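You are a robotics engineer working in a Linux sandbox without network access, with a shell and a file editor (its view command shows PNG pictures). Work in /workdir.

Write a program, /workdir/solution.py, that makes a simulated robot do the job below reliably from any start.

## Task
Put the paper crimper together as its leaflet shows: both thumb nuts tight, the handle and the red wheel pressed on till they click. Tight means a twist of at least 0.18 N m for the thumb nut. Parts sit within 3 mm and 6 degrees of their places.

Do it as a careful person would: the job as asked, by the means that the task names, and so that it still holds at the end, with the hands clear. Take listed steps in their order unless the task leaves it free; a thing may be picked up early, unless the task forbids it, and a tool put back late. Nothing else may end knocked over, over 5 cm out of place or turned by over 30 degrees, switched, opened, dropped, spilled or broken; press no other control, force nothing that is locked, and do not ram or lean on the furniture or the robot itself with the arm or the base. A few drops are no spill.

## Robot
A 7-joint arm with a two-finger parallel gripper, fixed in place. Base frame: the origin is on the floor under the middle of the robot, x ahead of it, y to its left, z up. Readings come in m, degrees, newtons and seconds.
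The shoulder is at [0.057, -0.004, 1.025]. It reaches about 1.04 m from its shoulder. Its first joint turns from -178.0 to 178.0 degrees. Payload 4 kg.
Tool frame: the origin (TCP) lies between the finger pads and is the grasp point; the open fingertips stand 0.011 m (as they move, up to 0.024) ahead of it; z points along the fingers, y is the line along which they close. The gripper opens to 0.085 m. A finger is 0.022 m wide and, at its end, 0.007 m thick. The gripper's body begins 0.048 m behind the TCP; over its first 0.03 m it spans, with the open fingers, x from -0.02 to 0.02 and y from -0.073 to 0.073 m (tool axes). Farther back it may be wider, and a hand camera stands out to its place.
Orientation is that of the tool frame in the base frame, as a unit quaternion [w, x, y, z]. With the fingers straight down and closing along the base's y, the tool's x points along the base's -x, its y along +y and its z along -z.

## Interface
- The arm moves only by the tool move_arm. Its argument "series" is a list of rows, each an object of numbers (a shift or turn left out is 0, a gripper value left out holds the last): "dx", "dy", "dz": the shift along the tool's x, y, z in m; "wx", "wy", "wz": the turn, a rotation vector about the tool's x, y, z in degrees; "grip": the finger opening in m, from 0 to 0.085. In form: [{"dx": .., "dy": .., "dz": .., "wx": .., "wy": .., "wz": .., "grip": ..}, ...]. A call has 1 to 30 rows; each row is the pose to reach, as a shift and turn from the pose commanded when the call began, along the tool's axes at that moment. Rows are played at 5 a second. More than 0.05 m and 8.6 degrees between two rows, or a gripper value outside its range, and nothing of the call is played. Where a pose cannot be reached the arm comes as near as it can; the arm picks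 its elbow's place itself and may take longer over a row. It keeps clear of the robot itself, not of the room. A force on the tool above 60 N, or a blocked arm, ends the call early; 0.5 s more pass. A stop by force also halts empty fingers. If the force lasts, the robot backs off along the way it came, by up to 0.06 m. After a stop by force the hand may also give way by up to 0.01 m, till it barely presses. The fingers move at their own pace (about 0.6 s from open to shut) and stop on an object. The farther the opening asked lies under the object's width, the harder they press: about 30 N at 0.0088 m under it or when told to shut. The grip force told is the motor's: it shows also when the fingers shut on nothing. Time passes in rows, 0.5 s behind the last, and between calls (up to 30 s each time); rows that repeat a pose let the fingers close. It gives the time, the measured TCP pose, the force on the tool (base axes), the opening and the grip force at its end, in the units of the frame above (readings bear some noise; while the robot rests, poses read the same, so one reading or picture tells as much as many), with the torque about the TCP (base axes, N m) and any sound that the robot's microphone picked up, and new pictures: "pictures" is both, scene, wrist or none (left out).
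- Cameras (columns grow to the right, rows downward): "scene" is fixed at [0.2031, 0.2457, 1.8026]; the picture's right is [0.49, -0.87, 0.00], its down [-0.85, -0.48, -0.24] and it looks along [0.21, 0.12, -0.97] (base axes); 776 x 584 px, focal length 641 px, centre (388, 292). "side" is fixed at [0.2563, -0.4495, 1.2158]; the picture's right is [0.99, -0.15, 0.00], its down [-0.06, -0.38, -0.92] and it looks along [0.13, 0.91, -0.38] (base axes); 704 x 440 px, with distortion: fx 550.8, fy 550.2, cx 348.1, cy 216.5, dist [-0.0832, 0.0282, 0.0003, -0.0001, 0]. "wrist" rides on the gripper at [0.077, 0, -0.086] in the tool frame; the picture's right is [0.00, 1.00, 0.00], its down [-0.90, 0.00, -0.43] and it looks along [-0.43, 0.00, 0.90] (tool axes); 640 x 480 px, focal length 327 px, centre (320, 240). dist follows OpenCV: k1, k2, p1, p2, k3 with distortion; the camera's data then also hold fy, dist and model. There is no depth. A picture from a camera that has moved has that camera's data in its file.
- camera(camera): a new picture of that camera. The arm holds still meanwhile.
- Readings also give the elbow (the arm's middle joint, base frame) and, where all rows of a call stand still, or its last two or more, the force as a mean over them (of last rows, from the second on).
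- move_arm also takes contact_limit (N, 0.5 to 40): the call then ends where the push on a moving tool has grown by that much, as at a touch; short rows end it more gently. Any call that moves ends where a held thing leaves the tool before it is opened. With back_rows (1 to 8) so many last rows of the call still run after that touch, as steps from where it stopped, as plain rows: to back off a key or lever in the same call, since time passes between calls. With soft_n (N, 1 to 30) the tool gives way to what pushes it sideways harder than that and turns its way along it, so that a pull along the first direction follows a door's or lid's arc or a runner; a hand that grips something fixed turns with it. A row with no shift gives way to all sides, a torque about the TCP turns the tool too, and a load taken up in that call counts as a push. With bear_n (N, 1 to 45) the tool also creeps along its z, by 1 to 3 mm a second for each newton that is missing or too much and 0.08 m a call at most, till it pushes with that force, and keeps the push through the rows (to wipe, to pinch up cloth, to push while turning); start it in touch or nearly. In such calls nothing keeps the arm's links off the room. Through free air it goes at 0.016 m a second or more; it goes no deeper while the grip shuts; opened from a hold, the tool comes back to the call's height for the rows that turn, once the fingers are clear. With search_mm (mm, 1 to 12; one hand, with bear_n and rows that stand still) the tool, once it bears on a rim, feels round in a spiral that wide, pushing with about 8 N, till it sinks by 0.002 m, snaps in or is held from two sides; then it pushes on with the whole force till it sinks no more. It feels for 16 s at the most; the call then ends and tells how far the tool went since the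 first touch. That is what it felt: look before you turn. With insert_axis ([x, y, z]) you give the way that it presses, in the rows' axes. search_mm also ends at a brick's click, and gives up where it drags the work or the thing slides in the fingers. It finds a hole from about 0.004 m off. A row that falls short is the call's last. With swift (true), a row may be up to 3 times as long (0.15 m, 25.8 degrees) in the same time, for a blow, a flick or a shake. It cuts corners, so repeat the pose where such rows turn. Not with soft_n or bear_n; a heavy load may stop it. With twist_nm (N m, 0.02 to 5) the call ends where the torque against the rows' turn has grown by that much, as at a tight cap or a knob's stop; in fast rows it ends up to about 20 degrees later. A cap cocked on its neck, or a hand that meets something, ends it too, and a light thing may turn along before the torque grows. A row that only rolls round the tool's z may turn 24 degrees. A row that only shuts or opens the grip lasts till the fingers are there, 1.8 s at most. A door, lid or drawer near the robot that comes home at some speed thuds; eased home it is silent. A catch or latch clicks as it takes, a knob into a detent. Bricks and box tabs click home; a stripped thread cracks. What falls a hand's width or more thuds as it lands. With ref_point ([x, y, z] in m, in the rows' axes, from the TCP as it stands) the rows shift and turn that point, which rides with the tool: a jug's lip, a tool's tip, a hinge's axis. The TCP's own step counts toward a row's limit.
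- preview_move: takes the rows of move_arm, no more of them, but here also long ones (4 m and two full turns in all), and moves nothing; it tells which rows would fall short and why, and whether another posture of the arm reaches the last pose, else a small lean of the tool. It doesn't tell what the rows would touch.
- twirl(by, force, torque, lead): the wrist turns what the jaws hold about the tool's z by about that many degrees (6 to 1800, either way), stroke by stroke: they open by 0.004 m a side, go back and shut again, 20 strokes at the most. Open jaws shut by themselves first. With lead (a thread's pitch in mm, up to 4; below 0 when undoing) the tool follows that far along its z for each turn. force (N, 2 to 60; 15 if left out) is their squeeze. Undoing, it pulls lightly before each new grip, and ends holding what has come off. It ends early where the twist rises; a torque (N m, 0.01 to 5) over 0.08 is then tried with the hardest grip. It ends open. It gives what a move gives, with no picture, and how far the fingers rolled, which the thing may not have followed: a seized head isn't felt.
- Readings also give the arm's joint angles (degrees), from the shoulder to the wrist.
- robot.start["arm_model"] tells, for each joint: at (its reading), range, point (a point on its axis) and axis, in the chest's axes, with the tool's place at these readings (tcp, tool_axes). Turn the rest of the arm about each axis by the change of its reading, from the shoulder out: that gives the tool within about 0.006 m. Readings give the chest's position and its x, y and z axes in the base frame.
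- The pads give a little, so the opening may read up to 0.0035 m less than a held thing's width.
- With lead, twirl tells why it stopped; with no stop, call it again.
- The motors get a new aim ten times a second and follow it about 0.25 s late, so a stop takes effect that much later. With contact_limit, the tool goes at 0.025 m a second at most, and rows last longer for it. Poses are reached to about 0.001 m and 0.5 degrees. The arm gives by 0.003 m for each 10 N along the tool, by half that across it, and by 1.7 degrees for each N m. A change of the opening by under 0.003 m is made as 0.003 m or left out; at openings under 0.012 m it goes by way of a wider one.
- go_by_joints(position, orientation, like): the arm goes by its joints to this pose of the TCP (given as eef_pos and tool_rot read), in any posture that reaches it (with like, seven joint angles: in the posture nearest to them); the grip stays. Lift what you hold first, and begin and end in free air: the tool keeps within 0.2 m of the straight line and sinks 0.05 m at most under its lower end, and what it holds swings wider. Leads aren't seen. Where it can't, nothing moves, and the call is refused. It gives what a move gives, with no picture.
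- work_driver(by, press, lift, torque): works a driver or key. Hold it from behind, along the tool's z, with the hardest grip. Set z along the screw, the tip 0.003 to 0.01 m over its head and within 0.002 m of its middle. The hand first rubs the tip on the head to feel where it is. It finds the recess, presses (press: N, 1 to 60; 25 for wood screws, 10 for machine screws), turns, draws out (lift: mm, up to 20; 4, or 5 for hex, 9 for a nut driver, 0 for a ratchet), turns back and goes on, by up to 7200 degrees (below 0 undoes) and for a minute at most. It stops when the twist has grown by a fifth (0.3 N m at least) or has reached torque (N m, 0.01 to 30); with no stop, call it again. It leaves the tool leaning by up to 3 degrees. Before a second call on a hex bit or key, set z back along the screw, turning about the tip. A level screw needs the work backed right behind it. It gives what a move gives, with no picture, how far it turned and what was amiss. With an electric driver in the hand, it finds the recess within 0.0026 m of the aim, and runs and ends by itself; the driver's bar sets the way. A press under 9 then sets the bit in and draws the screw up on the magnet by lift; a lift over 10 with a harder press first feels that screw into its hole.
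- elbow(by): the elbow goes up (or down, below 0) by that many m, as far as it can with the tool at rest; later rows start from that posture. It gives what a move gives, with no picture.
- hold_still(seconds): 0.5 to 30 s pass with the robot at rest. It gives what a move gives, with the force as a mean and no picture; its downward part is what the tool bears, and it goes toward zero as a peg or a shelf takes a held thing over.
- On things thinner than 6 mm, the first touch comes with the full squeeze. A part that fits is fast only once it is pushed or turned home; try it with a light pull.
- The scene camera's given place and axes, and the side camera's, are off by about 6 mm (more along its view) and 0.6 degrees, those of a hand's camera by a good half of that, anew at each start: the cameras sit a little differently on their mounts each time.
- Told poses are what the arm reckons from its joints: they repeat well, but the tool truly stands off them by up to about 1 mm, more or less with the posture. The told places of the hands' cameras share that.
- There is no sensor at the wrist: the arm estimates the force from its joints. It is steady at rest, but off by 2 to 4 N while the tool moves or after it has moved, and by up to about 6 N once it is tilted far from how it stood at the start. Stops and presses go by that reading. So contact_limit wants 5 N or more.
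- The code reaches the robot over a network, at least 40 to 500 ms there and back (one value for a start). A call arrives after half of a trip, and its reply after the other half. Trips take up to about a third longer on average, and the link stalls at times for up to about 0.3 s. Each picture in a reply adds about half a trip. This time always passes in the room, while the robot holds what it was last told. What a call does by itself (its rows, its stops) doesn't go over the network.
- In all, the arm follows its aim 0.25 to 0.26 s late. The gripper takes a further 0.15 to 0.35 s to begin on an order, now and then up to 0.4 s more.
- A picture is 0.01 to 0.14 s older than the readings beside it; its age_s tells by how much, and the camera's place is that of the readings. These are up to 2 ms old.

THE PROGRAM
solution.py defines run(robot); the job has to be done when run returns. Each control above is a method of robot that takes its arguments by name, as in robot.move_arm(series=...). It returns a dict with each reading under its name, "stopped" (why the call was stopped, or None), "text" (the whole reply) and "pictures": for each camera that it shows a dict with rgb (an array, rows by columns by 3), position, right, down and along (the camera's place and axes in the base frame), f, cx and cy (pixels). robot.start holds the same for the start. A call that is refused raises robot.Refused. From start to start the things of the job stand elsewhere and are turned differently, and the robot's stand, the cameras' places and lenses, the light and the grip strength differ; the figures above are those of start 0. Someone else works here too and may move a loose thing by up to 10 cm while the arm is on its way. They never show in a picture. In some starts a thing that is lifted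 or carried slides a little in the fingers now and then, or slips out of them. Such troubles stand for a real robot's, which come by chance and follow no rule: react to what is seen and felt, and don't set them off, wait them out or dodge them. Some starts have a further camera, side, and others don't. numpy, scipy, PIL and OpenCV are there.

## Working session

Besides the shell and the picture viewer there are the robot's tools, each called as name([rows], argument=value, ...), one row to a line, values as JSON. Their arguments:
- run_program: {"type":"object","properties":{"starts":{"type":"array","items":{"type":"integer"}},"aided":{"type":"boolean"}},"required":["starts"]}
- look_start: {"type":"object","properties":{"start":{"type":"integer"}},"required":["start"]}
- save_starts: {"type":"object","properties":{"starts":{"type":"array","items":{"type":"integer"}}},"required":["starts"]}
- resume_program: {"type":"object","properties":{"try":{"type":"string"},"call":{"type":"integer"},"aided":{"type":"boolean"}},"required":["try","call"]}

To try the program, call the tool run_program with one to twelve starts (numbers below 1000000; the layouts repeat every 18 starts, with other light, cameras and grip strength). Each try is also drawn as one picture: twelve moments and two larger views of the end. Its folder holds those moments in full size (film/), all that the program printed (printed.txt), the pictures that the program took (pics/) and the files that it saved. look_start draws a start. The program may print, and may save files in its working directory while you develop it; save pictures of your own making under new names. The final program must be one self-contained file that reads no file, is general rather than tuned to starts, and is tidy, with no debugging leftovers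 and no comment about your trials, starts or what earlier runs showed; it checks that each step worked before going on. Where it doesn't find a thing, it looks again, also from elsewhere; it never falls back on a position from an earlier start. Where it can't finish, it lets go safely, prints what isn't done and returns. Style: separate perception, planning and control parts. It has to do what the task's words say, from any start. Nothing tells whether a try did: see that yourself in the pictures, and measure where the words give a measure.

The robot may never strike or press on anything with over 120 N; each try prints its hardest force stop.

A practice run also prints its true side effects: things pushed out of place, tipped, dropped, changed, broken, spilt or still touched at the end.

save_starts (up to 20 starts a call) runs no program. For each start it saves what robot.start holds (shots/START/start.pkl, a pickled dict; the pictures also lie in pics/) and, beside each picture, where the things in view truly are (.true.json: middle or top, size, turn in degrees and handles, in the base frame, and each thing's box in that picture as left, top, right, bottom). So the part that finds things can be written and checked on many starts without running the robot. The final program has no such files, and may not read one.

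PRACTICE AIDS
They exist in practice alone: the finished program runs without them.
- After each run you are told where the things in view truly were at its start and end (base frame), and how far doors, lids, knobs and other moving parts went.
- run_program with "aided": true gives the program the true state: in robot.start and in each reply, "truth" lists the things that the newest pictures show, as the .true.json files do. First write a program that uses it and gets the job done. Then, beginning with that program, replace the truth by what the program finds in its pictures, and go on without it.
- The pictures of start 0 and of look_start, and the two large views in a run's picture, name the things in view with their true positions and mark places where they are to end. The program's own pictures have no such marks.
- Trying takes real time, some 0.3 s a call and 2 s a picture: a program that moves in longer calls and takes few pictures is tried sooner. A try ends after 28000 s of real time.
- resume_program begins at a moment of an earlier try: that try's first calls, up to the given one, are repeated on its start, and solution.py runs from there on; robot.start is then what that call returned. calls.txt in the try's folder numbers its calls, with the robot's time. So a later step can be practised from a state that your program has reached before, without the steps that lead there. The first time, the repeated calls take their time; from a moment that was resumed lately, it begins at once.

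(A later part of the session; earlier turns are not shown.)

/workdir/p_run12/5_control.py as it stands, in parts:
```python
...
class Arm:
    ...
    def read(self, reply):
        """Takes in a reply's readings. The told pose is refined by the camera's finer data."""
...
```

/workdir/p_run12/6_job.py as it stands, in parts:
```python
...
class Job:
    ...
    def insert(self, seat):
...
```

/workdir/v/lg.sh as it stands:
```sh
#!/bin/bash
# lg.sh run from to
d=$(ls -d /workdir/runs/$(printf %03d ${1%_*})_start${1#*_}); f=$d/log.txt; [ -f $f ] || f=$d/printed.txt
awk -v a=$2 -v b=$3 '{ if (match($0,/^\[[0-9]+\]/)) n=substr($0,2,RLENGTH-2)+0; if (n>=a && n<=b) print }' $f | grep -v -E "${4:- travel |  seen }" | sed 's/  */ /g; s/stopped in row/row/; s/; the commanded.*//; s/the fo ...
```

```bash
cd /workdir; cat p/5_control.py
```

```text
# ======================================================================================================================
# Control
# ======================================================================================================================

ROWS_A_SECOND = 5


class Setback(Exception):
    """A step went wrong in a way that another attempt may mend."""


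def paced(waypoints, stride):
    """Poses along the waypoints, one for each row, that start and end gently."""
    legs = [max(shift / stride, twist / 8) for shift, twist in map(Pose.distance, waypoints[1:], waypoints)]
    marks = np.r_[0, np.cumsum(legs)]
    count = int(np.ceil(marks[-1])) + 2
    speeds = np.minimum(3, np.minimum(np.arange(1, count + 1), np.arange(count, 0, -1)))
    poses = []
    for mark in np.cumsum(speeds) / speeds.sum() * marks[-1]:
        leg = min(np.searchsorted(marks, mark, side="right"), len(legs)) - 1
        share = (mark - marks[leg]) / max(legs[leg], 1e-9)
        poses.append(waypoints[leg].nudged(share * waypoints[leg + 1].offset_from(waypoints[leg])))
    return poses


class Arm:
    """The arm, its fingers, its camera, the part that it holds, and whether that part has been fastened."""

    def __init__(self, robot):
        self.robot, self.mount, self.load, self.fastened, self.bias = robot, CAMERA_MOUNT, None, False, np.zeros(3)
        self.read(robot.start)

    def read(self, reply):
        """Takes in a reply's readings. The told pose is refined by the camera's finer data."""
        w, x, y, z = reply["tool_rot"]
        self.reply, self.gap, self.force = reply, reply["opening"], np.array(reply["contact_force"])
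        self.tool = Pose(reply["eef_pos"] + self.bias, Rotation.from_quat([x, y, z, w]).as_matrix())
        self.view, self.roll = None, reply["joint angles"][6]
        for sound in re.findall(r"snap|click|pop", str(reply.get("heard"))):
            self.fastened = sound != "pop"
        if "wrist" in (reply.get("pictures") or {}):
            self.take(reply["pictures"]["wrist"])
        return reply

    def take(self, picture):
        self.view = View(picture, self.mount, self.gap)
        self.tool, self.bias = self.view.tool, self.view.tool.p - self.reply["eef_pos"]

    def overhead(self):
        """The fixed camera's view."""
        return View(self.robot.camera(camera="scene")["pictures"]["scene"])

    def look(self):
        """The wrist camera's view from where the arm stands."""
        if self.view is None:
            self.take(self.robot.camera(camera="wrist")["pictures"]["wrist"])
        return self.view

    def holding(self):
        return self.load is not None and self.gap > self.load.width - 5 * MM

    def play(self, poses, gap=None, look=False, **options):
        """Plays poses as rows, in as many calls as it takes; tells what stopped the arm, if anything did."""
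        origin = self.tool
        for first in range(0, len(poses), 30):
            rows = []
            for pose in poses[first:first + 30]:
                step = (origin.inv() @ pose).offset_from(Pose())
                rows.append(dict(zip(("dx", "dy", "dz", "wx", "wy", "wz"), np.r_[step[:3], np.degrees(step[3:])].tolist())))
            if gap is not None:
                rows[0]["grip"] = float(np.clip(gap, 0, FULL_OPENING))
            if look and first + 30 >= len(poses):
                options["pictures"] = "wrist"
            reply = self.read(self.robot.move_arm(series=rows, **options))
            if self.load and not self.holding():
                raise Setback(f"the {self.load.kind.name} left the fingers")
            if reply["stopped"] or "out of reach" in reply["text"]:
                return reply["stopped"] or "out of reach"
            origin = poses[first + len(rows) - 1]
        return None

    def follow(self, waypoints, gap=None, look=False, stride=0.044):
        """Moves through free air."""
        poses = paced([self.tool] + waypoints, stride)
        stop = self.play(poses + poses[-1:] * look, gap, look)
        if stop and self.tool.distance(waypoints[-1])[0] > 0.006:
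            raise Setback(f"the arm stopped short ({stop})")

    def feel(self, legs, limit, look=False):
        """Moves straight to each leg's pose at its speed; tells whether the push on the tool grew by the limit."""
        poses = [self.tool]
        for goal, speed in legs:
            start, (shift, twist) = poses[-1], goal.distance(poses[-1])
            count = int(np.ceil(max(shift * ROWS_A_SECOND / speed, twist / 4, 1)))
            poses += [start.nudged(goal.offset_from(start) * (k + 1) / count) for k in range(count)]
        return self.play(poses[1:], look=look, contact_limit=limit) is not None

    def grip(self, gap, look=False):
        self.play([self.tool] * 2, gap, look)

    def let_go(self, back, look=False):
        """Opens the fingers a little and draws the hand back."""
        gap, self.load = (self.load.width + 8 * MM if self.holding() else None), None
        self.play([self.tool] * 2 + paced([self.tool, within_reach(self.tool.shifted(back))], 0.025), gap, look)

    def shove(self, by):
        self.play([self.tool.shifted(by * share) for share in (1 / 3, 2 / 3, 1)])

    def press(self, way, depth, force):
        """Pushes along a way, harder step by step, till a click, the depth or the force is reached; then eases off."""
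        start, idle, aimed = self.tool.p, self.force, 0
        while not self.fastened and (idle - self.force) @ way < force and (self.tool.p - start) @ way < depth and aimed < 0.04:
            self.shove(3 * MM * way)
            aimed += 3 * MM
            log("press", aimed, (self.tool.p - start) * 1e3, self.force - idle, self.gap)
        self.shove(((self.tool.p - start) @ way - aimed) * way)

    def grope(self, way):
        """Feels round in a spiral for the hole or pin that the held part has missed, and pushes it in."""
        self.play([self.tool] * 3, bear_n=10, search_mm=4, insert_axis=(way @ self.tool.R).tolist())
        log("grope", self.reply.get("the tool went since the first touch"), self.force)

    def twirl(self, degrees, torque):
        """Screws the nut between the fingers on, or off; tells whether the torque was reached."""
        lead = np.sign(degrees) * THREAD_PITCH_MM
        stop = self.read(self.robot.twirl(by=degrees, lead=float(lead), torque=torque))["stopped"]
        log("twirl", self.tool.p * 1e3, self.gap, self.reply.get("fingers rolled"), self.force)
        if stop and "nothing" in stop:
            raise Setback("the nut isn't between the fingers")
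        return bool(stop) and "torque asked" in stop
```

```bash
cd /workdir; cat p/6_job.py
```

```text
# ======================================================================================================================
# The job
# ======================================================================================================================

ATTEMPTS = 8
NUT_TORQUE = 0.3
PRESS_FORCE = 36
TRAY_SPOTS = [(0.28, -0.04, 0), (-0.27, -0.04, 0)]
OTHER_SPOTS = [(0, -0.08, 0), (0.17, 0.03, 0), (-0.17, 0.03, 0), (0.25, -0.15, 0), (0.42, 0, 0), (-0.35, -0.1, 0)]


class Job:
    def __init__(self, robot):
        self.arm, self.scene, self.troubles = Arm(robot), Scene(), (Setback, robot.Refused)

    # ---- getting about

    def travel(self, goal, gap=None, look=True):
        arm = self.arm
        waypoints = route(arm.tool, arm.roll, goal, Obstacles(self.scene), max(gap or 0, arm.gap), arm.load)
        arm.follow(waypoints[1:], gap, look, stride=0.03 if arm.load else 0.044)
        log("travel", np.array(self.arm.reply["joint angles"]), joint_angles(goal), np.array(self.arm.tool.distance(goal)) * (1e3, 1))

    def look_at(self, target, distance, heading=None):
        """The view of a target from an easy pose, at least so far off; the present view where there is none."""
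        for more in (0, 0.04, 0.08):
            pose = viewpoint(target, distance + more, self.arm.roll, Obstacles(self.scene), heading)
            if pose is not None:
                self.travel(pose, FULL_OPENING)
                break
        return self.arm.look()

    def look_round(self, target, distance, angles=(-60, 60)):
        """Views of a target from several sides, beginning with the side that the wrist is turned to."""
        inward = np.degrees(np.arctan2(*(SHOULDER - target)[1::-1]))
        return [self.look_at(target, distance, inward + angle) for angle in np.copysign(1, self.arm.roll) * np.array(angles)]

    def look_at_seat(self, seat):
        return self.look_round((self.scene.frame.pose @ seat.pose).p, 0.22)

    # ---- finding things

    def sight_frame(self):
        """The frame's rough pose, from the fixed camera or the wrist's, with the arm swung aside if need be."""
        middle = np.array([0.3, 0.1, BENCH])
        for azimuth in (None, -45, 0, 45, 90):
            if azimuth is not None:
                self.travel(Pose(turn(Z, azimuth) @ (0.42, 0, 1.08), turn(Z, azimuth) @ FINGERS_DOWN), FULL_OPENING)
            for camera in (self.arm.overhead, self.arm.look):
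                pose = find_frame(camera(), middle, 0.7, self.scene.seated)
                if pose:
                    return pose
        raise Setback("the frame wasn't found")

    def survey(self):
        """Measures the frame's pose and the camera's place on the hand, and finds the trays and the loose parts."""
        arm, scene = self.arm, self.scene
        for lost in (scene.frame is None, True):
            if lost:
                scene.place_frame(self.sight_frame())
            views = self.look_round(scene.frame.centre, 0.27, (-90, 0, 90))
            spots = sorted(scene.frame.pose @ TRAY_SPOTS, key=lambda spot: np.linalg.norm(spot - arm.tool.p))
            views += [self.look_at(spot, 0.36) for spot in spots]
            pose, mount, quality = measure_frame(scene.frame.pose, arm.mount, views, scene.seated)
            log("frame", pose.p * 1e3, pose.yaw, "mount", mount.offset_from(CAMERA_MOUNT) * 1e3, quality)
            if quality > 0.6:
                arm.mount = mount
                scene.place_frame(pose)
                scene.restock([*zip(views[3:], spots), *((view, pose.p) for view in views[:3])])
                for t in self.scene.trays + self.scene.loose: log("  seen", t.kind.name, t.centre * 1e3, round(t.pose.yaw), t.pose.R[2], round(t.quality, 2))
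                return
        raise Setback("the frame's pose stays unsure")

    def inspect(self, kind, place, yaw):
        log("inspect", place * 1e3, yaw)
        if self.scene.missing(kind):
            self.scene.identify(kind, self.look_round(place, 0.15 + kind.shape.radius), place, yaw)

    def hunt(self, kind, first):
        """Searches for the missing parts of a kind wherever and however they may lie, beginning at a first place."""
        scene, inspected = self.scene, []
        for spot in [first, *(scene.frame.pose @ (OTHER_SPOTS + TRAY_SPOTS))]:
            if not scene.missing(kind):
                break
            spot = np.r_[spot[:2], BENCH + 0.02]
            for place, yaw in scene.strays(kind, self.look_round(spot, 0.3), spot)[:3]:
                if all(np.linalg.norm(place - other) > 0.015 for other in inspected):
                    inspected.append(place)
                    self.inspect(kind, place, yaw)

    def take_stock(self, seat):
        """Looks at everything anew after a setback; a seat's parts that aren't where they lay are searched for."""
        scene, kind, here = self.scene, seat.kind, self.arm.tool.p
        before = [thing.pose for thing in scene.loose if thing.kind is kind]
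        self.free_hand()
        self.survey()
        moved = [t for t in scene.loose if t.kind is kind and all(kind.misfit(t.pose, pose) > 8 * MM for pose in before)]
        scene.loose = [thing for thing in scene.loose if thing not in moved]
        for thing in moved:
            self.inspect(kind, thing.centre, thing.pose.yaw)
        if scene.missing(kind):
            thing = scene.at_seat(seat, self.look_at_seat(seat))
            log("guide", thing.quality, (thing.pose.p - (scene.frame.pose @ seat.pose).p) * 1e3)
            if thing.quality > 0.55 and scene.is_new(thing):
                scene.note(thing)
        self.hunt(kind, here)

    # ---- picking up

    def choose(self, seat):
        """The loose part that is easiest to bring to a seat, and the grasp for it. One that lies askew goes first."""
        things = [thing for thing in self.scene.loose if thing.kind is seat.kind]
        for regrips in (False, True):
            plans = [(plan_move(self.scene, thing, seat, regrips or bool(thing.views)), thing) for thing in things]
            costs = [grasp.cost + 3 * np.linalg.norm(thing.centre - self.arm.tool.p) - 20 * bool(thing.views)
                     + 5 * ramp(-thing.quality, -0.7, -0.45) if grasp else np.inf for grasp, thing in plans]
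            if min(costs, default=np.inf) < (np.inf if regrips else 2.4 * REGRIP_COST):
                return plans[np.argmin(costs)]
        self.scene.loose = [thing for thing in self.scene.loose if thing not in things]
        raise Setback("it can't be gripped" if things else "it wasn't found")

    def fetch(self, seat):
        """Takes up a part for a seat, once two looks agree on how it lies."""
        for _ in range(4):
            grasp, thing = self.choose(seat)
            log("grasp", grasp.cost, grasp.direct, grasp.guided, "lean", lean(grasp.source @ grasp.hand), lean(grasp.target @ grasp.hand), grasp.grip.width)
            self.travel(hover_pose(grasp, thing.kind), grasp.gap)
            thing = self.scene.confirm(thing, self.arm.look())
            if thing is None:
                raise Setback("it isn't where it was")
            pose = thing.kind.nearest_twin(thing.pose, grasp.source)
            shift, twist = pose.distance(grasp.source)
            log("hover", thing.kind.name, thing.centre * 1e3, thing.quality, shift, twist, len(thing.views))
            if shift < 6 * MM and twist < 8:
                grasp.source = pose
                return self.pick(thing, grasp)
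        raise Setback("its pose stays unsure")

    def reach_for(self, thing, grasp):
        """Lowers the open fingers round a part, and measures it once more from there."""
        arm, kind, above, others = self.arm, thing.kind, self.arm.look(), self.scene.things()
        goal = grasp.source @ grasp.hand
        arm.follow([within_reach(goal.shifted(grasp.back))], stride=0.02)
        arm.feel([(goal, 0.025)], 10, look=True)
        if arm.tool.distance(goal)[0] > 4 * MM:
            raise Setback("the fingers met something")
        pose = fit(kind.shape, grasp.source, [arm.look()], LYING, others, (8, 5, 3, 2))
        log("down", (arm.tool.p - goal.p) * 1e3, (pose.p - grasp.source.p) * 1e3, rate(kind, pose, arm.look(), others))
        if not Outline(kind.shape, pose, arm.look(), others).scant and rate(kind, pose, arm.look(), others) < 0.35:
            raise Setback("it isn't between the fingers")
        if kind.misfit(pose, grasp.source) < 3 * MM:
            tilt = 2 if thing.views else 0.15
            pose = fit(kind.shape, pose, [above, arm.look()], stiffness((5, 5, 1.5), (tilt, tilt, 5)), others, (3, 2, 2))
        log("both", (pose.p - grasp.source.p) * 1e3)
        thing.pose = grasp.source = kind.nearest_twin(pose, grasp.source)
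        goal = grasp.source @ grasp.hand
        if np.greater(arm.tool.distance(goal), (1.3 * MM, 2)).any():
            arm.feel([(goal, 0.015)], 10)

    def pick(self, thing, grasp):
        """Grips a part and lifts it, unless it is to go on into its seat from where it is."""
        arm = self.arm
        self.scene.loose.remove(thing)
        self.scene.gripped.append(grasp.source @ grasp.hand)
        self.reach_for(thing, grasp)
        arm.grip(grasp.grip.width - 12 * MM, look=True)
        log("closed", arm.gap, arm.reply["grasp_force"], arm.force)
        if not -3.5 * MM < arm.gap - grasp.grip.width < 1.8 * MM:
            arm.grip(grasp.gap)
            raise Setback("the grip missed it or caught something else too")
        arm.load = Load(thing, grasp, arm.gap, arm.look(), self.scene.things())
        if not grasp.guided:
            self.draw_out(grasp.back, 0.025, 20)

    def draw_out(self, by, speed, limit):
        """Draws the load clear with a light pull; one that doesn't come is let go."""
        if self.arm.feel([(within_reach(self.arm.tool.shifted(by)), speed)], limit):
            self.arm.let_go(np.zeros(3))
            raise Setback("it is caught on something")
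        self.arm.fastened = False

    def set_down(self, goal):
        """Lays the held part down, with the tool at a pose or as near above it as the part lets it come."""
        load = self.arm.load
        self.travel(goal.shifted(0.03 * Z), look=False)
        self.arm.feel([(goal.shifted(-1.5 * MM * Z), 0.015)], 8)
        self.scene.note(Thing(load.kind, self.arm.tool @ load.pose))
        self.arm.let_go(0.05 * Z)

    # ---- putting in

    def way(self, seat):
        return self.scene.frame.pose.R @ seat.way

    def tool_for(self, seat, back):
        """The tool's pose that holds the load so far back from its seat."""
        load = self.arm.load
        target = seat.kind.nearest_twin(self.scene.aim() @ seat.pose, load.grasp.target)
        return target.shifted(-back * self.way(seat)) @ load.pose.inv()

    def remaining(self, seat):
        return float((self.tool_for(seat, 0).p - self.arm.tool.p) @ self.way(seat))

    def align(self, seat):
        """Brings the load just before its seat, by the camera's sight of both."""
        arm = self.arm
        for _ in range(4):
            if not arm.load.track(arm.look(), self.scene.things()):
                raise Setback("it has slid too far in the fingers")
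            quality = self.scene.track_frame(arm.look(), [Thing(seat.kind, arm.tool @ arm.load.pose)])
            goal = self.tool_for(seat, seat.travel + 5 * MM)
            log("align", self.scene.frame.pose.p * 1e3, self.scene.frame.pose.yaw, quality, (goal.p - arm.tool.p) * 1e3, goal.distance(arm.tool)[1], arm.force)
            if 0 < quality < 0.35:
                raise Setback("the frame isn't where it was")
            if np.less(goal.distance(arm.tool), (1.3 * MM, 1)).all():
                break
            arm.follow([goal], look=True, stride=0.008)

    def enter(self, seat):
        """Slides the load in as far as it goes freely; tells whether it got there, and straight."""
        arm, mouth = self.arm, seat.travel - 4 * MM
        free = seat.snug + (0 if arm.load.grasp.guided else seat.short)
        legs = [(seat.travel + 5 * MM, 0.003), (mouth, 0.01), (min(free + 5 * MM, mouth), 0.024), (free - MM, 0.012)]
        arm.feel([(self.tool_for(seat, back), speed) for back, speed in legs if back < self.remaining(seat) + 2 * MM],
                 9, look=seat.kind.long)
        log("enter", (self.remaining(seat) - free) * 1e3, arm.force)
        if self.remaining(seat) > free + 3 * MM:
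            arm.grope(self.way(seat))
        if seat.kind.long:
            arm.load.track(arm.look(), self.scene.things())
        goal = self.tool_for(seat, np.clip(self.remaining(seat), 0, free))
        misfit = seat.kind.misfit(arm.tool @ arm.load.pose, goal @ arm.load.pose)
        log("entered", misfit * 1e3, (arm.tool.p - goal.p) * 1e3)
        return misfit < (4.5 if seat.kind.long else 3) * MM

    def press_on(self, seat):
        """Presses the load home; tells whether it clicked or else holds against a light pull."""
        arm, way = self.arm, self.way(seat)
        if not arm.fastened:
            arm.press(way, seat.snug + 6 * MM, PRESS_FORCE)
        arm.fastened = arm.fastened or arm.feel([(arm.tool.shifted(-8 * MM * way), 0.01)], 10)
        return arm.fastened

    def screw_down(self, seat):
        """Screws the nut on till it is tight; where it gets tight too high up, it is eased back and run on again."""
        arm, place = self.arm, (self.scene.frame.pose @ seat.pose).p
        stance = np.r_[arm.tool.p[:2], place[2] + fingertip(arm.gap) + 5.5 * MM]
        arm.load = None
        for _ in range(12):
            if arm.twirl(600, NUT_TORQUE):
                nut = self.scene.at_seat(seat, [arm.look()])
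                log("tight", (nut.pose.p[2] - place[2]) * 1e3, nut.quality)
                arm.fastened = nut.pose.p[2] - place[2] < 3 * MM or nut.quality < 0.5
                if arm.fastened:
                    return
                arm.twirl(-360, 2 * NUT_TORQUE)
            arm.feel([(Pose(stance, arm.tool.R), 0.01)], 8)
        raise Setback("it doesn't get tight")

    def insert(self, seat):
        if not self.arm.load.grasp.guided:
            self.travel(self.tool_for(seat, seat.travel + 0.02))
        for _ in range(3):
            if self.remaining(seat) > seat.travel:
                self.align(seat)
            if self.enter(seat):
                if seat.kind is NUT:
                    return self.screw_down(seat)
                if not seat.snug or self.press_on(seat):
                    return None
            self.draw_out((self.remaining(seat) - seat.travel - 0.012) * self.way(seat), 0.015, 12)
        raise Setback("it doesn't go in")

    def sits_right(self, seat, views):
        self.scene.track_frame(views[-1], [Thing(seat.kind, self.scene.frame.pose @ seat.pose)])
        thing = self.scene.at_seat(seat, views)
        log("seated", thing.quality, self.scene.is_home(seat, thing), (thing.pose.p - (self.scene.frame.pose @ seat.pose).p) * 1e3)
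        return thing.quality > 0.4 and self.scene.is_home(seat, thing)

    # ---- the whole

    def mount(self, seat):
        """Brings a part to its seat, with new grips on the way where it needs them, and sees that it sits right."""
        arm, scene = self.arm, self.scene
        for thing in scene.loose:
            if scene.is_home(seat, thing) and (arm.fastened or not seat.snug):
                return scene.loose.remove(thing)
        for _ in range(4):
            self.fetch(seat)
            checkpoint(self, seat.name + " held")
            if arm.load.grasp.direct:
                break
            self.set_down(arm.load.grasp.target @ arm.load.pose.inv())
        else:
            raise Setback("it can't be turned the right way")
        self.insert(seat)
        arm.let_go(-(min(seat.travel, 0.02) + 0.025) * self.way(seat), look=True)
        if seat.snug and not arm.fastened:
            raise Setback("it has come loose again")
        if not (self.sits_right(seat, [arm.look()]) or self.sits_right(seat, self.look_at_seat(seat))):
            raise Setback("it doesn't sit right")

    def free_hand(self):
        """Puts back what the hand still holds, if that came from a tray and is free, and lifts the hand."""
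        arm = self.arm
        if arm.holding() and not arm.load.grasp.guided:
            self.draw_out(0.02 * Z, 0.025, 15)
            self.set_down(arm.load.grasp.source @ arm.load.grasp.hand)
        else:
            arm.let_go(0.05 * Z)

    def fill(self, seat):
        """Mounts a seat's part, taking stock after each setback; tells whether it is done."""
        self.arm.fastened = False
        for attempt in range(ATTEMPTS):
            try:
                if attempt:
                    self.take_stock(seat)
                elif self.scene.frame is None:
                    self.survey()
                checkpoint(self, seat.name)
                self.mount(seat)
                return True
            except self.troubles as trouble:
                print(f"{seat.name}: {trouble}")
                log("SETBACK", trouble, self.arm.tool.p * 1e3)
                checkpoint(self, seat.name + " setback")
        return False

    def withdraw(self):
        """Ends with the hand empty and clear of the work."""
        try:
            self.free_hand()
            if self.scene.frame:
                self.look_at(self.scene.frame.centre, 0.3)
        except self.troubles:
            self.arm.let_go(0.05 * Z)

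    def work(self):
        for seat in itertools.takewhile(self.fill, SEATS[len(self.scene.seated):]):
            self.scene.seated.append(seat)
        self.withdraw()
        left = [seat.name for seat in SEATS if seat not in self.scene.seated]
        print("Not mounted: " + ", ".join(left) if left else "The crimper is put together.")


def run(robot):
    Job(robot).work()
```

```bash
cd /workdir; v/lg.sh 12_239 0 12 ' seen ' | head -30; python3 - <<'E'
import pickle,sys
sys.path.insert(0,'v')
import glob
for r in ('012_start231','012_start239'):
    print(open(f'runs/{r}/calls.txt').read()[:900])
E
ls runs/012_start231 runs/012_start231/pics | head -30; cat dev/wrap.py
```

```text
[3] travel [ 162. -26.9 132.6 93.2 21. 69.2 -107.5] [ 16.79 21.51 0. 91.74 -0. 66.74 -90.31] [0.48 0.13]
[4] travel [150.3 -37.4 107. 94.2 36.6 76.2 -32.7] [16.48 21.21 0. 92.2 -0. 66.59 -0. ] [1.25 0.25]
[5] travel [149.3 -52.4 87.3 93.2 52.4 90.3 43.2] [16.18 21.51 0. 91.74 0. 66.74 90.31] [1.03 0.24]
[6] ! out of reach, approached as far as the arm can: row 6 (row 6: joint 1 at its end (1 is at the shoulder); short by 0.044 m and 2.0 degrees)
[6] SETBACK the arm stopped short (out of reach) [463.51 291.2 995.92]
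[6] ===== fluted roller setback 20.7 [175.7, -50.1, 97.5, 80.8, 49.8, 90.3, 22.8]
[7] ! out of reach, approached as far as the arm can: row 6 (row 6: joint 1 at its end (1 is at the shoulder); short by 0.008 m and 1.0 degrees)
[8] travel [ 157.7 -29.5 124.6 93.5 25.3 70.4 -111.8] [ 16.79 21.51 0. 91.74 -0. 66.74 -90.31] [0.8 0.24]
[9] travel [149.1 -42.2 100. 93.9 42. 80.3 -37.8] [16.48 21.21 0. 92.2 -0. 66.59 -0. ] [0.91 0.17]
[10] travel [150.1 -56.8 82.1 93.2 56.3 95.2 39.4] [16.18 21.51 0. 91.74 0. 66.74 90.31] [0.49 0.39]
[11] ! out of reach, approached as far as the arm can: row 6 (row 6: joint 1 at its end (1 is at the shoulder); short by 0.043 m and 2.0 degrees)
[11] SETBACK the arm stopped short (out of reach) [463.59 291.04 996.03]
[11] ===== fluted roller setback 37.7 [175.3, -54.0, 91.3, 81.0, 54.4, 94.2, 19.6]
[12] ! out of reach, approached as far as the arm can: row 5 (row 5: joint 1 at its end (1 is at the shoulder); short by 0.008 m and 0.0 degrees)
1 0.2 s camera
2 9.2 s move_arm
3 11.6 s move_arm
4 12.8 s move_arm
5 15.4 s move_arm
6 16.4 s move_arm
7 18.4 s move_arm
8 19.6 s move_arm
9 21.5 s move_arm
10 22.8 s move_arm
11 24.5 s move_arm
12 25.8 s move_arm
13 27.6 s move_arm
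14 28.7 s move_arm
15 30.5 s move_arm
16 31.5 s move_arm
17 33.3 s move_arm
18 34.4 s move_arm
19 36.1 s move_arm

1 0.1 s camera
2 9.9 s move_arm
3 11.5 s move_arm
4 15.2 s move_arm
5 18.8 s move_arm
6 20.7 s move_arm
7 22.9 s move_arm
8 28.5 s move_arm
9 32.2 s move_arm
10 35.8 s move_arm
11 37.7 s move_arm
12 39.4 s move_arm
13 45.0 s move_arm
14 48.6 s move_arm
15 52.3 s move_arm
16 54.1 s move_arm
17 55.8 s move_arm
18 61.4 s move_arm
19 65.0 s move_arm
20 68.7 s move_arm
21 70.5 s move_arm
22 72.2 s move_arm
23 77.8 s move_arm
24 81.4 s move_arm
25 85.1 s move_arm
26 87.1 s move_arm
27 88.9 s move_arm
28 94.5 s move_arm
29 98.2 s move_arm
30 101.8 s move_arm
31 103.8 s move_arm
32 105.5 s move_arm
33 111.1 s move_arm
34 114.7 s move_arm
35 118.4 s move_arm
36 120.2 s move_arm
37 121.7 s move_arm
38 127.3 s move_arm
39 130.9 s move_arm
40 134.6 s move_arm
41 136.6 s move_arm
42 138.2 s move_arm
43 140.8 s move_arm

runs/012_start231:
calls.txt
film
film.png
log.pkl
log.txt
pics
printed.txt
solution.py

runs/012_start231/pics:
000_scene.json
000_scene.png
000_side.json
000_side.png
000_wrist.json
000_wrist.png
001_scene.json
001_scene.png
002_wrist.json
002_wrist.png
005_wrist.json
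005_wrist.png
008_wrist.json
008_wrist.png
010_wrist.json
010_wrist.png
013_wrist.json
013_wrist.png
015_wrist.json


# ---- development wrapper
import pickle, base64, zlib, time, io, traceback
np.set_printoptions(precision=2, suppress=True, linewidth=200)
_calls = []
def log(*a):
    with open('log.txt', 'a') as f: print('[%d]' % (len(_calls) + _BASE), *[round(x, 4) if isinstance(x, float) else x for x in a], file=f)
_NAMED = {}
for _i, _o in enumerate([FRAME] + TRAYS + PARTS + SEATS + [g for k in PARTS for g in k.grips]): _NAMED[_i] = _o
def _enc(o):
    for i, n in _NAMED.items():
        if o is n: return ('named', i)
    if isinstance(o, (Pose, Thing, Scene, Grasp, Load)): return ('obj', type(o).__name__, _enc({k: [] if k == 'views' else v for k, v in o.__dict__.items()}))
    if isinstance(o, dict): return ('dict', [(_enc(k), _enc(v)) for k, v in o.items()])
    if isinstance(o, (list, tuple)): return ('list', [_enc(v) for v in o])
    if isinstance(o, np.ndarray): return ('arr', o.tolist())
    if isinstance(o, np.generic): return ('raw', o.item())
    return ('raw', o)
def _dec(e):
    if e[0] == 'named': return _NAMED[e[1]]
    if e[0] == 'obj':
        o = object.__new__(globals()[e[1]]); o.__dict__.update(_dec(e[2])); return o
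    if e[0] == 'dict': return {_dec(k): _dec(v) for k, v in e[1]}
    if e[0] == 'list': return [_dec(v) for v in e[1]]
    if e[0] == 'arr': return np.array(e[1])
    return e[1]
_marks = {}
def checkpoint(job, name):
    log('=====', name, job.arm.reply['clock'], job.arm.reply['joint angles'])
    _marks[len(_calls) + _BASE] = (name, _enc([{k: v for k, v in job.__dict__.items() if k not in ('robot', 'arm', 'troubles')}, {k: getattr(job.arm, k) for k in ('mount', 'bias', 'fastened', 'load')}]))
class _Logged:
    def __init__(s, robot): s._r = robot; s.start = robot.start; s.Refused = robot.Refused
    def __getattr__(s, name):
        def call(**kw):
            try: out = getattr(s._r, name)(**kw)
            except s._r.Refused as e:
                log('REFUSED', name, e); _calls.append((name, kw, str(e))); raise
            _calls.append((name, kw, out))
            t = out['text']
            if out['stopped']: log('STOP', name, out['stopped'][:110])
            for l in t.split('\n'):
                if 'out of reach' in l or 'sound' in l or 'heard' in l or 'click' in l or 'thud' in l: log('  !', l)
            return out
        return call
def _pack(o):
    if isinstance(o, dict): return {k: int(v[::7, ::7].astype(int).sum()) if k == 'rgb' else _pack(v) for k, v in o.items()}
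    return o
def run(robot):
    r = _Logged(robot)
    try:
        job = Job(r)
        if _STATE:
            d, a = _dec(_STATE); job.__dict__.update(d); job.arm.__dict__.update(a); job.arm.read(r.start)
        _ENTRY(job)
    except Exception:
        print(traceback.format_exc())
    finally:
        log('end; cpu', time.process_time())
        if type(robot).__name__ != 'Replay':
            pickle.dump(dict(start=_pack(dict(robot.start)), calls=[(n, k, _pack(o if isinstance(o, str) else dict(o))) for n, k, o in _calls], marks=_marks, base=_BASE, state=_STATE), open('log.pkl', 'wb'))
```

```bash
cd /workdir; grep -h -m1 "travel" runs/01[0-2]_start*/log.txt | cut -c1-150 | head -40; cat v/lib.py
```

```text
[2] travel [ 78.6  42.3  48.4  66.7 -30.4  83.4 -69.3] [ 55.73  37.     0.    65.62  -0.    77.38 -90.24] [0.7  0.18]
[3] travel [ 51.2  53.8   5.9  32.5  -4.7  93.8 -88.3] [ 49.77  54.18   0.    31.98  -0.    93.84 -90.21] [0.91 0.23]
[3] travel [ 49.   49.8  10.1  41.1  -7.7  89.7 -86.6] [ 45.93  49.78   0.    41.01  -0.    89.21 -90.22] [0.83 0.2 ]
[2] travel [ 77.4  39.9  43.6  68.9 -26.6  81.1 -71.4] [ 55.68  35.81   0.    67.79  -0.    76.4  -90.25] [1.25 0.18]
[2] travel [ 62.   45.8   8.7  49.   -6.2  85.5 -87. ] [ 58.72  45.86   0.    48.83  -0.    85.31 -90.22] [0.39 0.1 ]
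[3] travel [ 38.8  37.5 -42.2  74.8  24.8  77.   71.5] [61.87 31.07  0.   76.15  0.   72.78 90.26] [1.06 0.17]
[2] travel [ 51.2  31.1 -17.3  78.    9.4  72.5 -98. ] [ 61.56  29.67   0.    78.55  -0.    71.79 -90.27] [0.9  0.26]
[3] travel [ 25.8  32.2 -32.9  79.9  17.7  73.1  75.9] [45.42 28.34  0.   80.78  0.   70.88 90.28] [0.51 0.15]
[3] travel [-33.5  29.4 -53.8  92.8  24.5  70.5  67.1] [ 2.11 19.92  0.   94.15  0.   65.92 90.32] [0.84 0.31]
[2] travel [ 90.7  38.7  45.6  72.1 -27.1  79.9 -70.4] [ 67.11  33.98   0.    71.06  -0.    74.96 -90.25] [0.82 0.22]
[2] travel [ 75.9  48.4  43.9  52.  -31.1  89.3 -73.4] [ 59.35  44.56   0.    51.36  -0.    84.07 -90.23] [0.77 0.32]
[2] travel [ 79.7  43.9  32.   56.8 -21.7  84.6 -77.6] [ 66.    42.     0.    56.29  -0.    81.71 -90.23] [0.68 0.2 ]
[2] travel [ 77.9  41.3  45.2  67.1 -28.4  82.2 -70.7] [ 56.01  36.75   0.    66.09  -0.    77.17 -90.25] [1.14 0.23]
[3] travel [ 43.1  46.1 -17.2  50.   12.4  85.4 -96.5] [ 49.81  44.76   0.    50.98  -0.    84.26 -90.22] [1.23 0.24]
[3] travel [-20.2  22.1 -29.2  94.2  11.8  66.6  78.8] [ 0.57 19.41  0.   94.92  0.   65.67 90.32] [0.5 0.3]
[2] travel [ 69.3  47.8  38.7  51.2 -27.6  88.5 -75.7] [ 54.58  44.89   0.    50.72  -0.    84.39 -90.22] [0.53 0.22]
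[3] travel [ 16.9  21.7   5.4  91.4  -2.1  66.9 -88.1] [ 13.32  21.84   0.    91.23  -0.    66.92 -90.31] [0.35 0.17]
[3] travel [ 59.   54.4  34.4  35.2 -27.5  95.2 -80.3] [ 49.86  53.18   0.    34.04  -0.    92.77 -90.21] [0.91 0.04]
[2] travel [ 77.3  39.9  43.1  68.7 -26.3  80.9 -71.6] [ 55.79  36.01   0.    67.42  -0.    76.57 -90.25] [0.64 0.08]
[3] travel [ 49.9  51.2   2.1  37.9  -1.9  90.7 -89.3] [ 49.47  51.28   0.    37.97  -0.    90.75 -90.21] [0.62 0.24]
[3] travel [ 40.7  55.8 -18.3  30.4  15.   95.1 -94.9] [ 45.19  54.99   0.    30.28  -0.    94.73 -90.21] [0.89 0.17]
[2] travel [ 80.6  43.   50.9  66.9 -32.3  83.9 -68.1] [ 56.76  37.14   0.    65.36  -0.    77.5  -90.24] [1.01 0.14]
[2] travel [ 89.3  35.3  45.5  77.9 -25.1  77.1 -70.1] [ 63.77  30.77   0.    76.67  -0.    72.56 -90.27] [1.08 0.12]
[3] travel [ 41.4  47.  -33.9  53.3  24.1  85.6  76.9] [54.85 43.11  0.   54.17  0.   82.72 90.23] [1.43 0.3 ]
[3] travel [ 40.3  55.8 -19.7  30.8  16.1  94.9 -95.5] [ 45.19  54.98   0.    30.29  -0.    94.72 -90.21] [1.13 0.2 ]
[2] travel [ 57.5  36.4 -15.6  68.2   9.3  76.7 -96.9] [ 65.9   35.14   0.    68.99  -0.    75.87 -90.25] [0.58 0.2 ]
[2] travel [ 52.2  47.8 -21.5  47.9  15.7  86.6 -97.8] [ 60.19  45.76   0.    49.02  -0.    85.22 -90.22] [0.97 0.31]
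[2] travel [ 55.1  41.3 -23.1  61.   15.3  80.6 -99.8] [ 65.93  38.88   0.    62.17  -0.    78.95 -90.24] [0.87 0.25]
[3] travel [ 55.6  56.3  41.8  32.8 -34.   97.6 -78.9] [ 45.58  53.96   0.    32.43  -0.    93.61 -90.21] [0.83 0.22]
[2] travel [ 61.5  38.1   8.2  63.5  -5.1  78.4 -86.7] [ 57.44  38.54   0.    62.8   -0.    78.67 -90.24] [1.09 0.16]
[2] travel [ 62.3  46.6  10.   47.5  -7.3  86.5 -86.2] [ 58.64  46.56   0.    47.45  -0.    85.99 -90.22] [1.25 0.26]
[3] travel [ 25.   34.3 -37.4  78.2  20.7  74.5  73.7] [46.48 29.15  0.   79.43  0.   71.42 90.27] [1.14 0.15]
[2] travel [ 50.1  35.1 -12.4  70.1   7.4  75.5 -95.4] [ 56.93  34.49   0.    70.15  -0.    75.36 -90.25] [1.14 0.08]
[3] travel [-11.4  20.3 -18.3  95.    6.8  65.8 -96.6] [  2.24  19.09   0.    95.39  -0.    65.52 -90.32] [0.58 0.08]
[3] travel [ 162.   -26.9  132.6   93.2   21.    69.2 -107.5] [ 16.79  21.51   0.    91.74  -0.    66.74 -90.31] [0.48 0.13]
import glob,pickle,json,time,os,sys
exec(''.join(open(f).read() for f in sorted(glob.glob('/workdir/p/[1-9]*.py'))))
log=lambda *a:None
np.set_printoptions(precision=2,suppress=True,linewidth=200)
def overlay(view,things,sc=1.5,others=(),crop=None,rot=False):
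    im=cv2.resize(np.clip(view.image,0,255).astype(np.uint8)[:,:,::-1],None,fx=sc,fy=sc,interpolation=cv2.INTER_CUBIC); U=[]
    for t in things:
        o=Outline(t.kind.shape,t.pose,view,[x for x in others if x is not t])
        if not len(o): continue
        d,w=o.match(view,2); U.append(o.pixels)
        for u,a,b in zip(o.pixels,d,w): cv2.circle(im,tuple(np.round(((u+.5)*sc-.5)*8).astype(int)),7,(0,255,0) if abs(a)<1 and b>.2 else (255,0,255),-1,cv2.LINE_AA,3)
        if not crop: cv2.putText(im,'%s %.2f'%(t.kind.name[:4],t.quality),tuple((o.pixels.max(0)*sc).astype(int)),0,.5,(0,255,255),1)
    if crop:
        c=(U[0].min(0)+U[0].max(0))/2*sc if U else np.array(im.shape[1::-1])/2; W,H=crop
        x=int(np.clip(c[0]-W/2,0,im.shape[1]-W));y=int(np.clip(c[1]-H/2,0,im.shape[0]-H)); im=im[y:y+H,x:x+W]
    return im[::-1,::-1].copy() if rot else im
def sheet(ims,out='/workdir/v/a.png',W=1960):
    h=max(i.shape[0] for i in ims); w=max(i.shape[1] for i in ims)
    ims=[cv2.copyMakeBorder(i,0,h-i.shape[0],0,w-i.shape[1],0) for i in ims]
    c=max(1,min(len(ims),W//w))
    while len(ims)%c: ims.append(np.zeros_like(ims[0]))
    cv2.imwrite(out,np.vstack([np.hstack(ims[i:i+c]) for i in range(0,len(ims),c)]))
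def truth(d):
    seen={}
    for c in ['scene','side','wrist']:
        for t in json.load(open(f'/workdir/shots/{d}/pics/000_{c}.true.json'))['things']: seen[(t['name'],tuple(t['centre']))]=t
    return list(seen.values())
_PICS={}
def _unpack(o):
    if isinstance(o,dict): return {k:_PICS.get(v) if k=='rgb' else _unpack(v) for k,v in o.items()}
    return o
def rundir(n): return glob.glob('/workdir/runs/%03d_start%s'%(int(str(n).split('_')[0]),(str(n).split('_')+['*'])[1]))[0]
def load(n):
    for f in glob.glob(rundir(n)+'/pics/*.png'):
        im=cv2.imread(f)[:,:,::-1].copy(); _PICS[int(im[::7,::7].astype(int).sum())]=im
    L=pickle.load(open(rundir(n)+'/log.pkl','rb')); L['start']=_unpack(L['start'])
    L['calls']={i+1+L['base']:(a,b,_unpack(c)) for i,(a,b,c) in enumerate(L['calls'])}; L['calls'][L['base']]=('start',{},L['start']); return L
def gap_at(L,i):
    while 'opening' not in L['calls'][i][2]: i-=1
    return L['calls'][i][2]['opening']
def view_at(L,i,mount=CAMERA_MOUNT): return View(L['calls'][i][2]['pictures']['wrist'],mount,gap_at(L,i))
class Replay:
    replay=True
    class Refused(Exception): pass
    def __init__(s,L): s.L=L; s.start=L['start']; s.i=L['base']
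    def __getattr__(s,name):
        def call(**kw):
            s.i+=1; n,k,o=s.L['calls'][s.i]
            assert n==name,(s.i,n,name)
            if isinstance(o,str): raise s.Refused(o)
            return o
        return call
def replay(n,upto=10**9,src=None,quiet=True):
    "runs the try's own program on its recorded replies; returns its namespace and the fits made"
    L=load(n); G={'__name__':'sol'}; exec(src or open(rundir(n)+'/solution.py').read(),G); fits=[]; f0=G['fit']; R=Replay(L)
    def fit_(shape,start,views,*a,**k):
        if R.i>upto: raise SystemExit
        p=f0(shape,start,views,*a,**k)
        fr=sys._getframe(1); fits.append((R.i,fr.f_code.co_name,[q for q in [G['FRAME']]+G['TRAYS']+G['PARTS'] if q.shape is shape][0].name,p.p,p.R)); return p
    G['fit']=fit_
    if quiet: G['log']=lambda *a:None
    try: G['run'](R)
    except SystemExit: pass
    return G,fits
KINDS={k.name:k for k in [FRAME]+TRAYS+PARTS}
def mount_of(n):
    for l in open(rundir(n)+'/printed.txt'):
        if ' mount [' in l: return CAMERA_MOUNT.nudged(np.array(l.split('mount [')[1].split(']')[0].split(),float)*1e-3)
def picview(f,mount,gap):
    j=json.load(open(f[:-3]+'json')); j['rgb']=cv2.imread(f)[:,:,::-1].copy(); return View(j,mount,gap)
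def state_at(L,i):
    G={}; src=open('/workdir/dev/wrap.py').read(); exec(src[:src.index('_marks = {}')].replace('def log','def _log'),globals())
    k=max(m for m in L['marks'] if m<=i) if i>=min(L['marks']) else min(L['marks']); return _dec(L['marks'][k][1])
def view_in(L,i):
    d,a=state_at(L,i); return View(L['calls'][i][2]['pictures']['wrist'],a['mount'],gap_at(L,i)) if 'shift' not in a else _shifted(View(L['calls'][i][2]['pictures']['wrist'],a['mount'],gap_at(L,i)),a['shift'])
def _shifted(v,s):
    v.camera=v.camera.shifted(s); v.tool=v.tool.shifted(s); v.hand=[(h,v.tool) for h,_ in v.hand]; return v
def truth_in(L,i,name): return [t for t in L['calls'][i][2].get('truth',[]) if t['name']==name]
```

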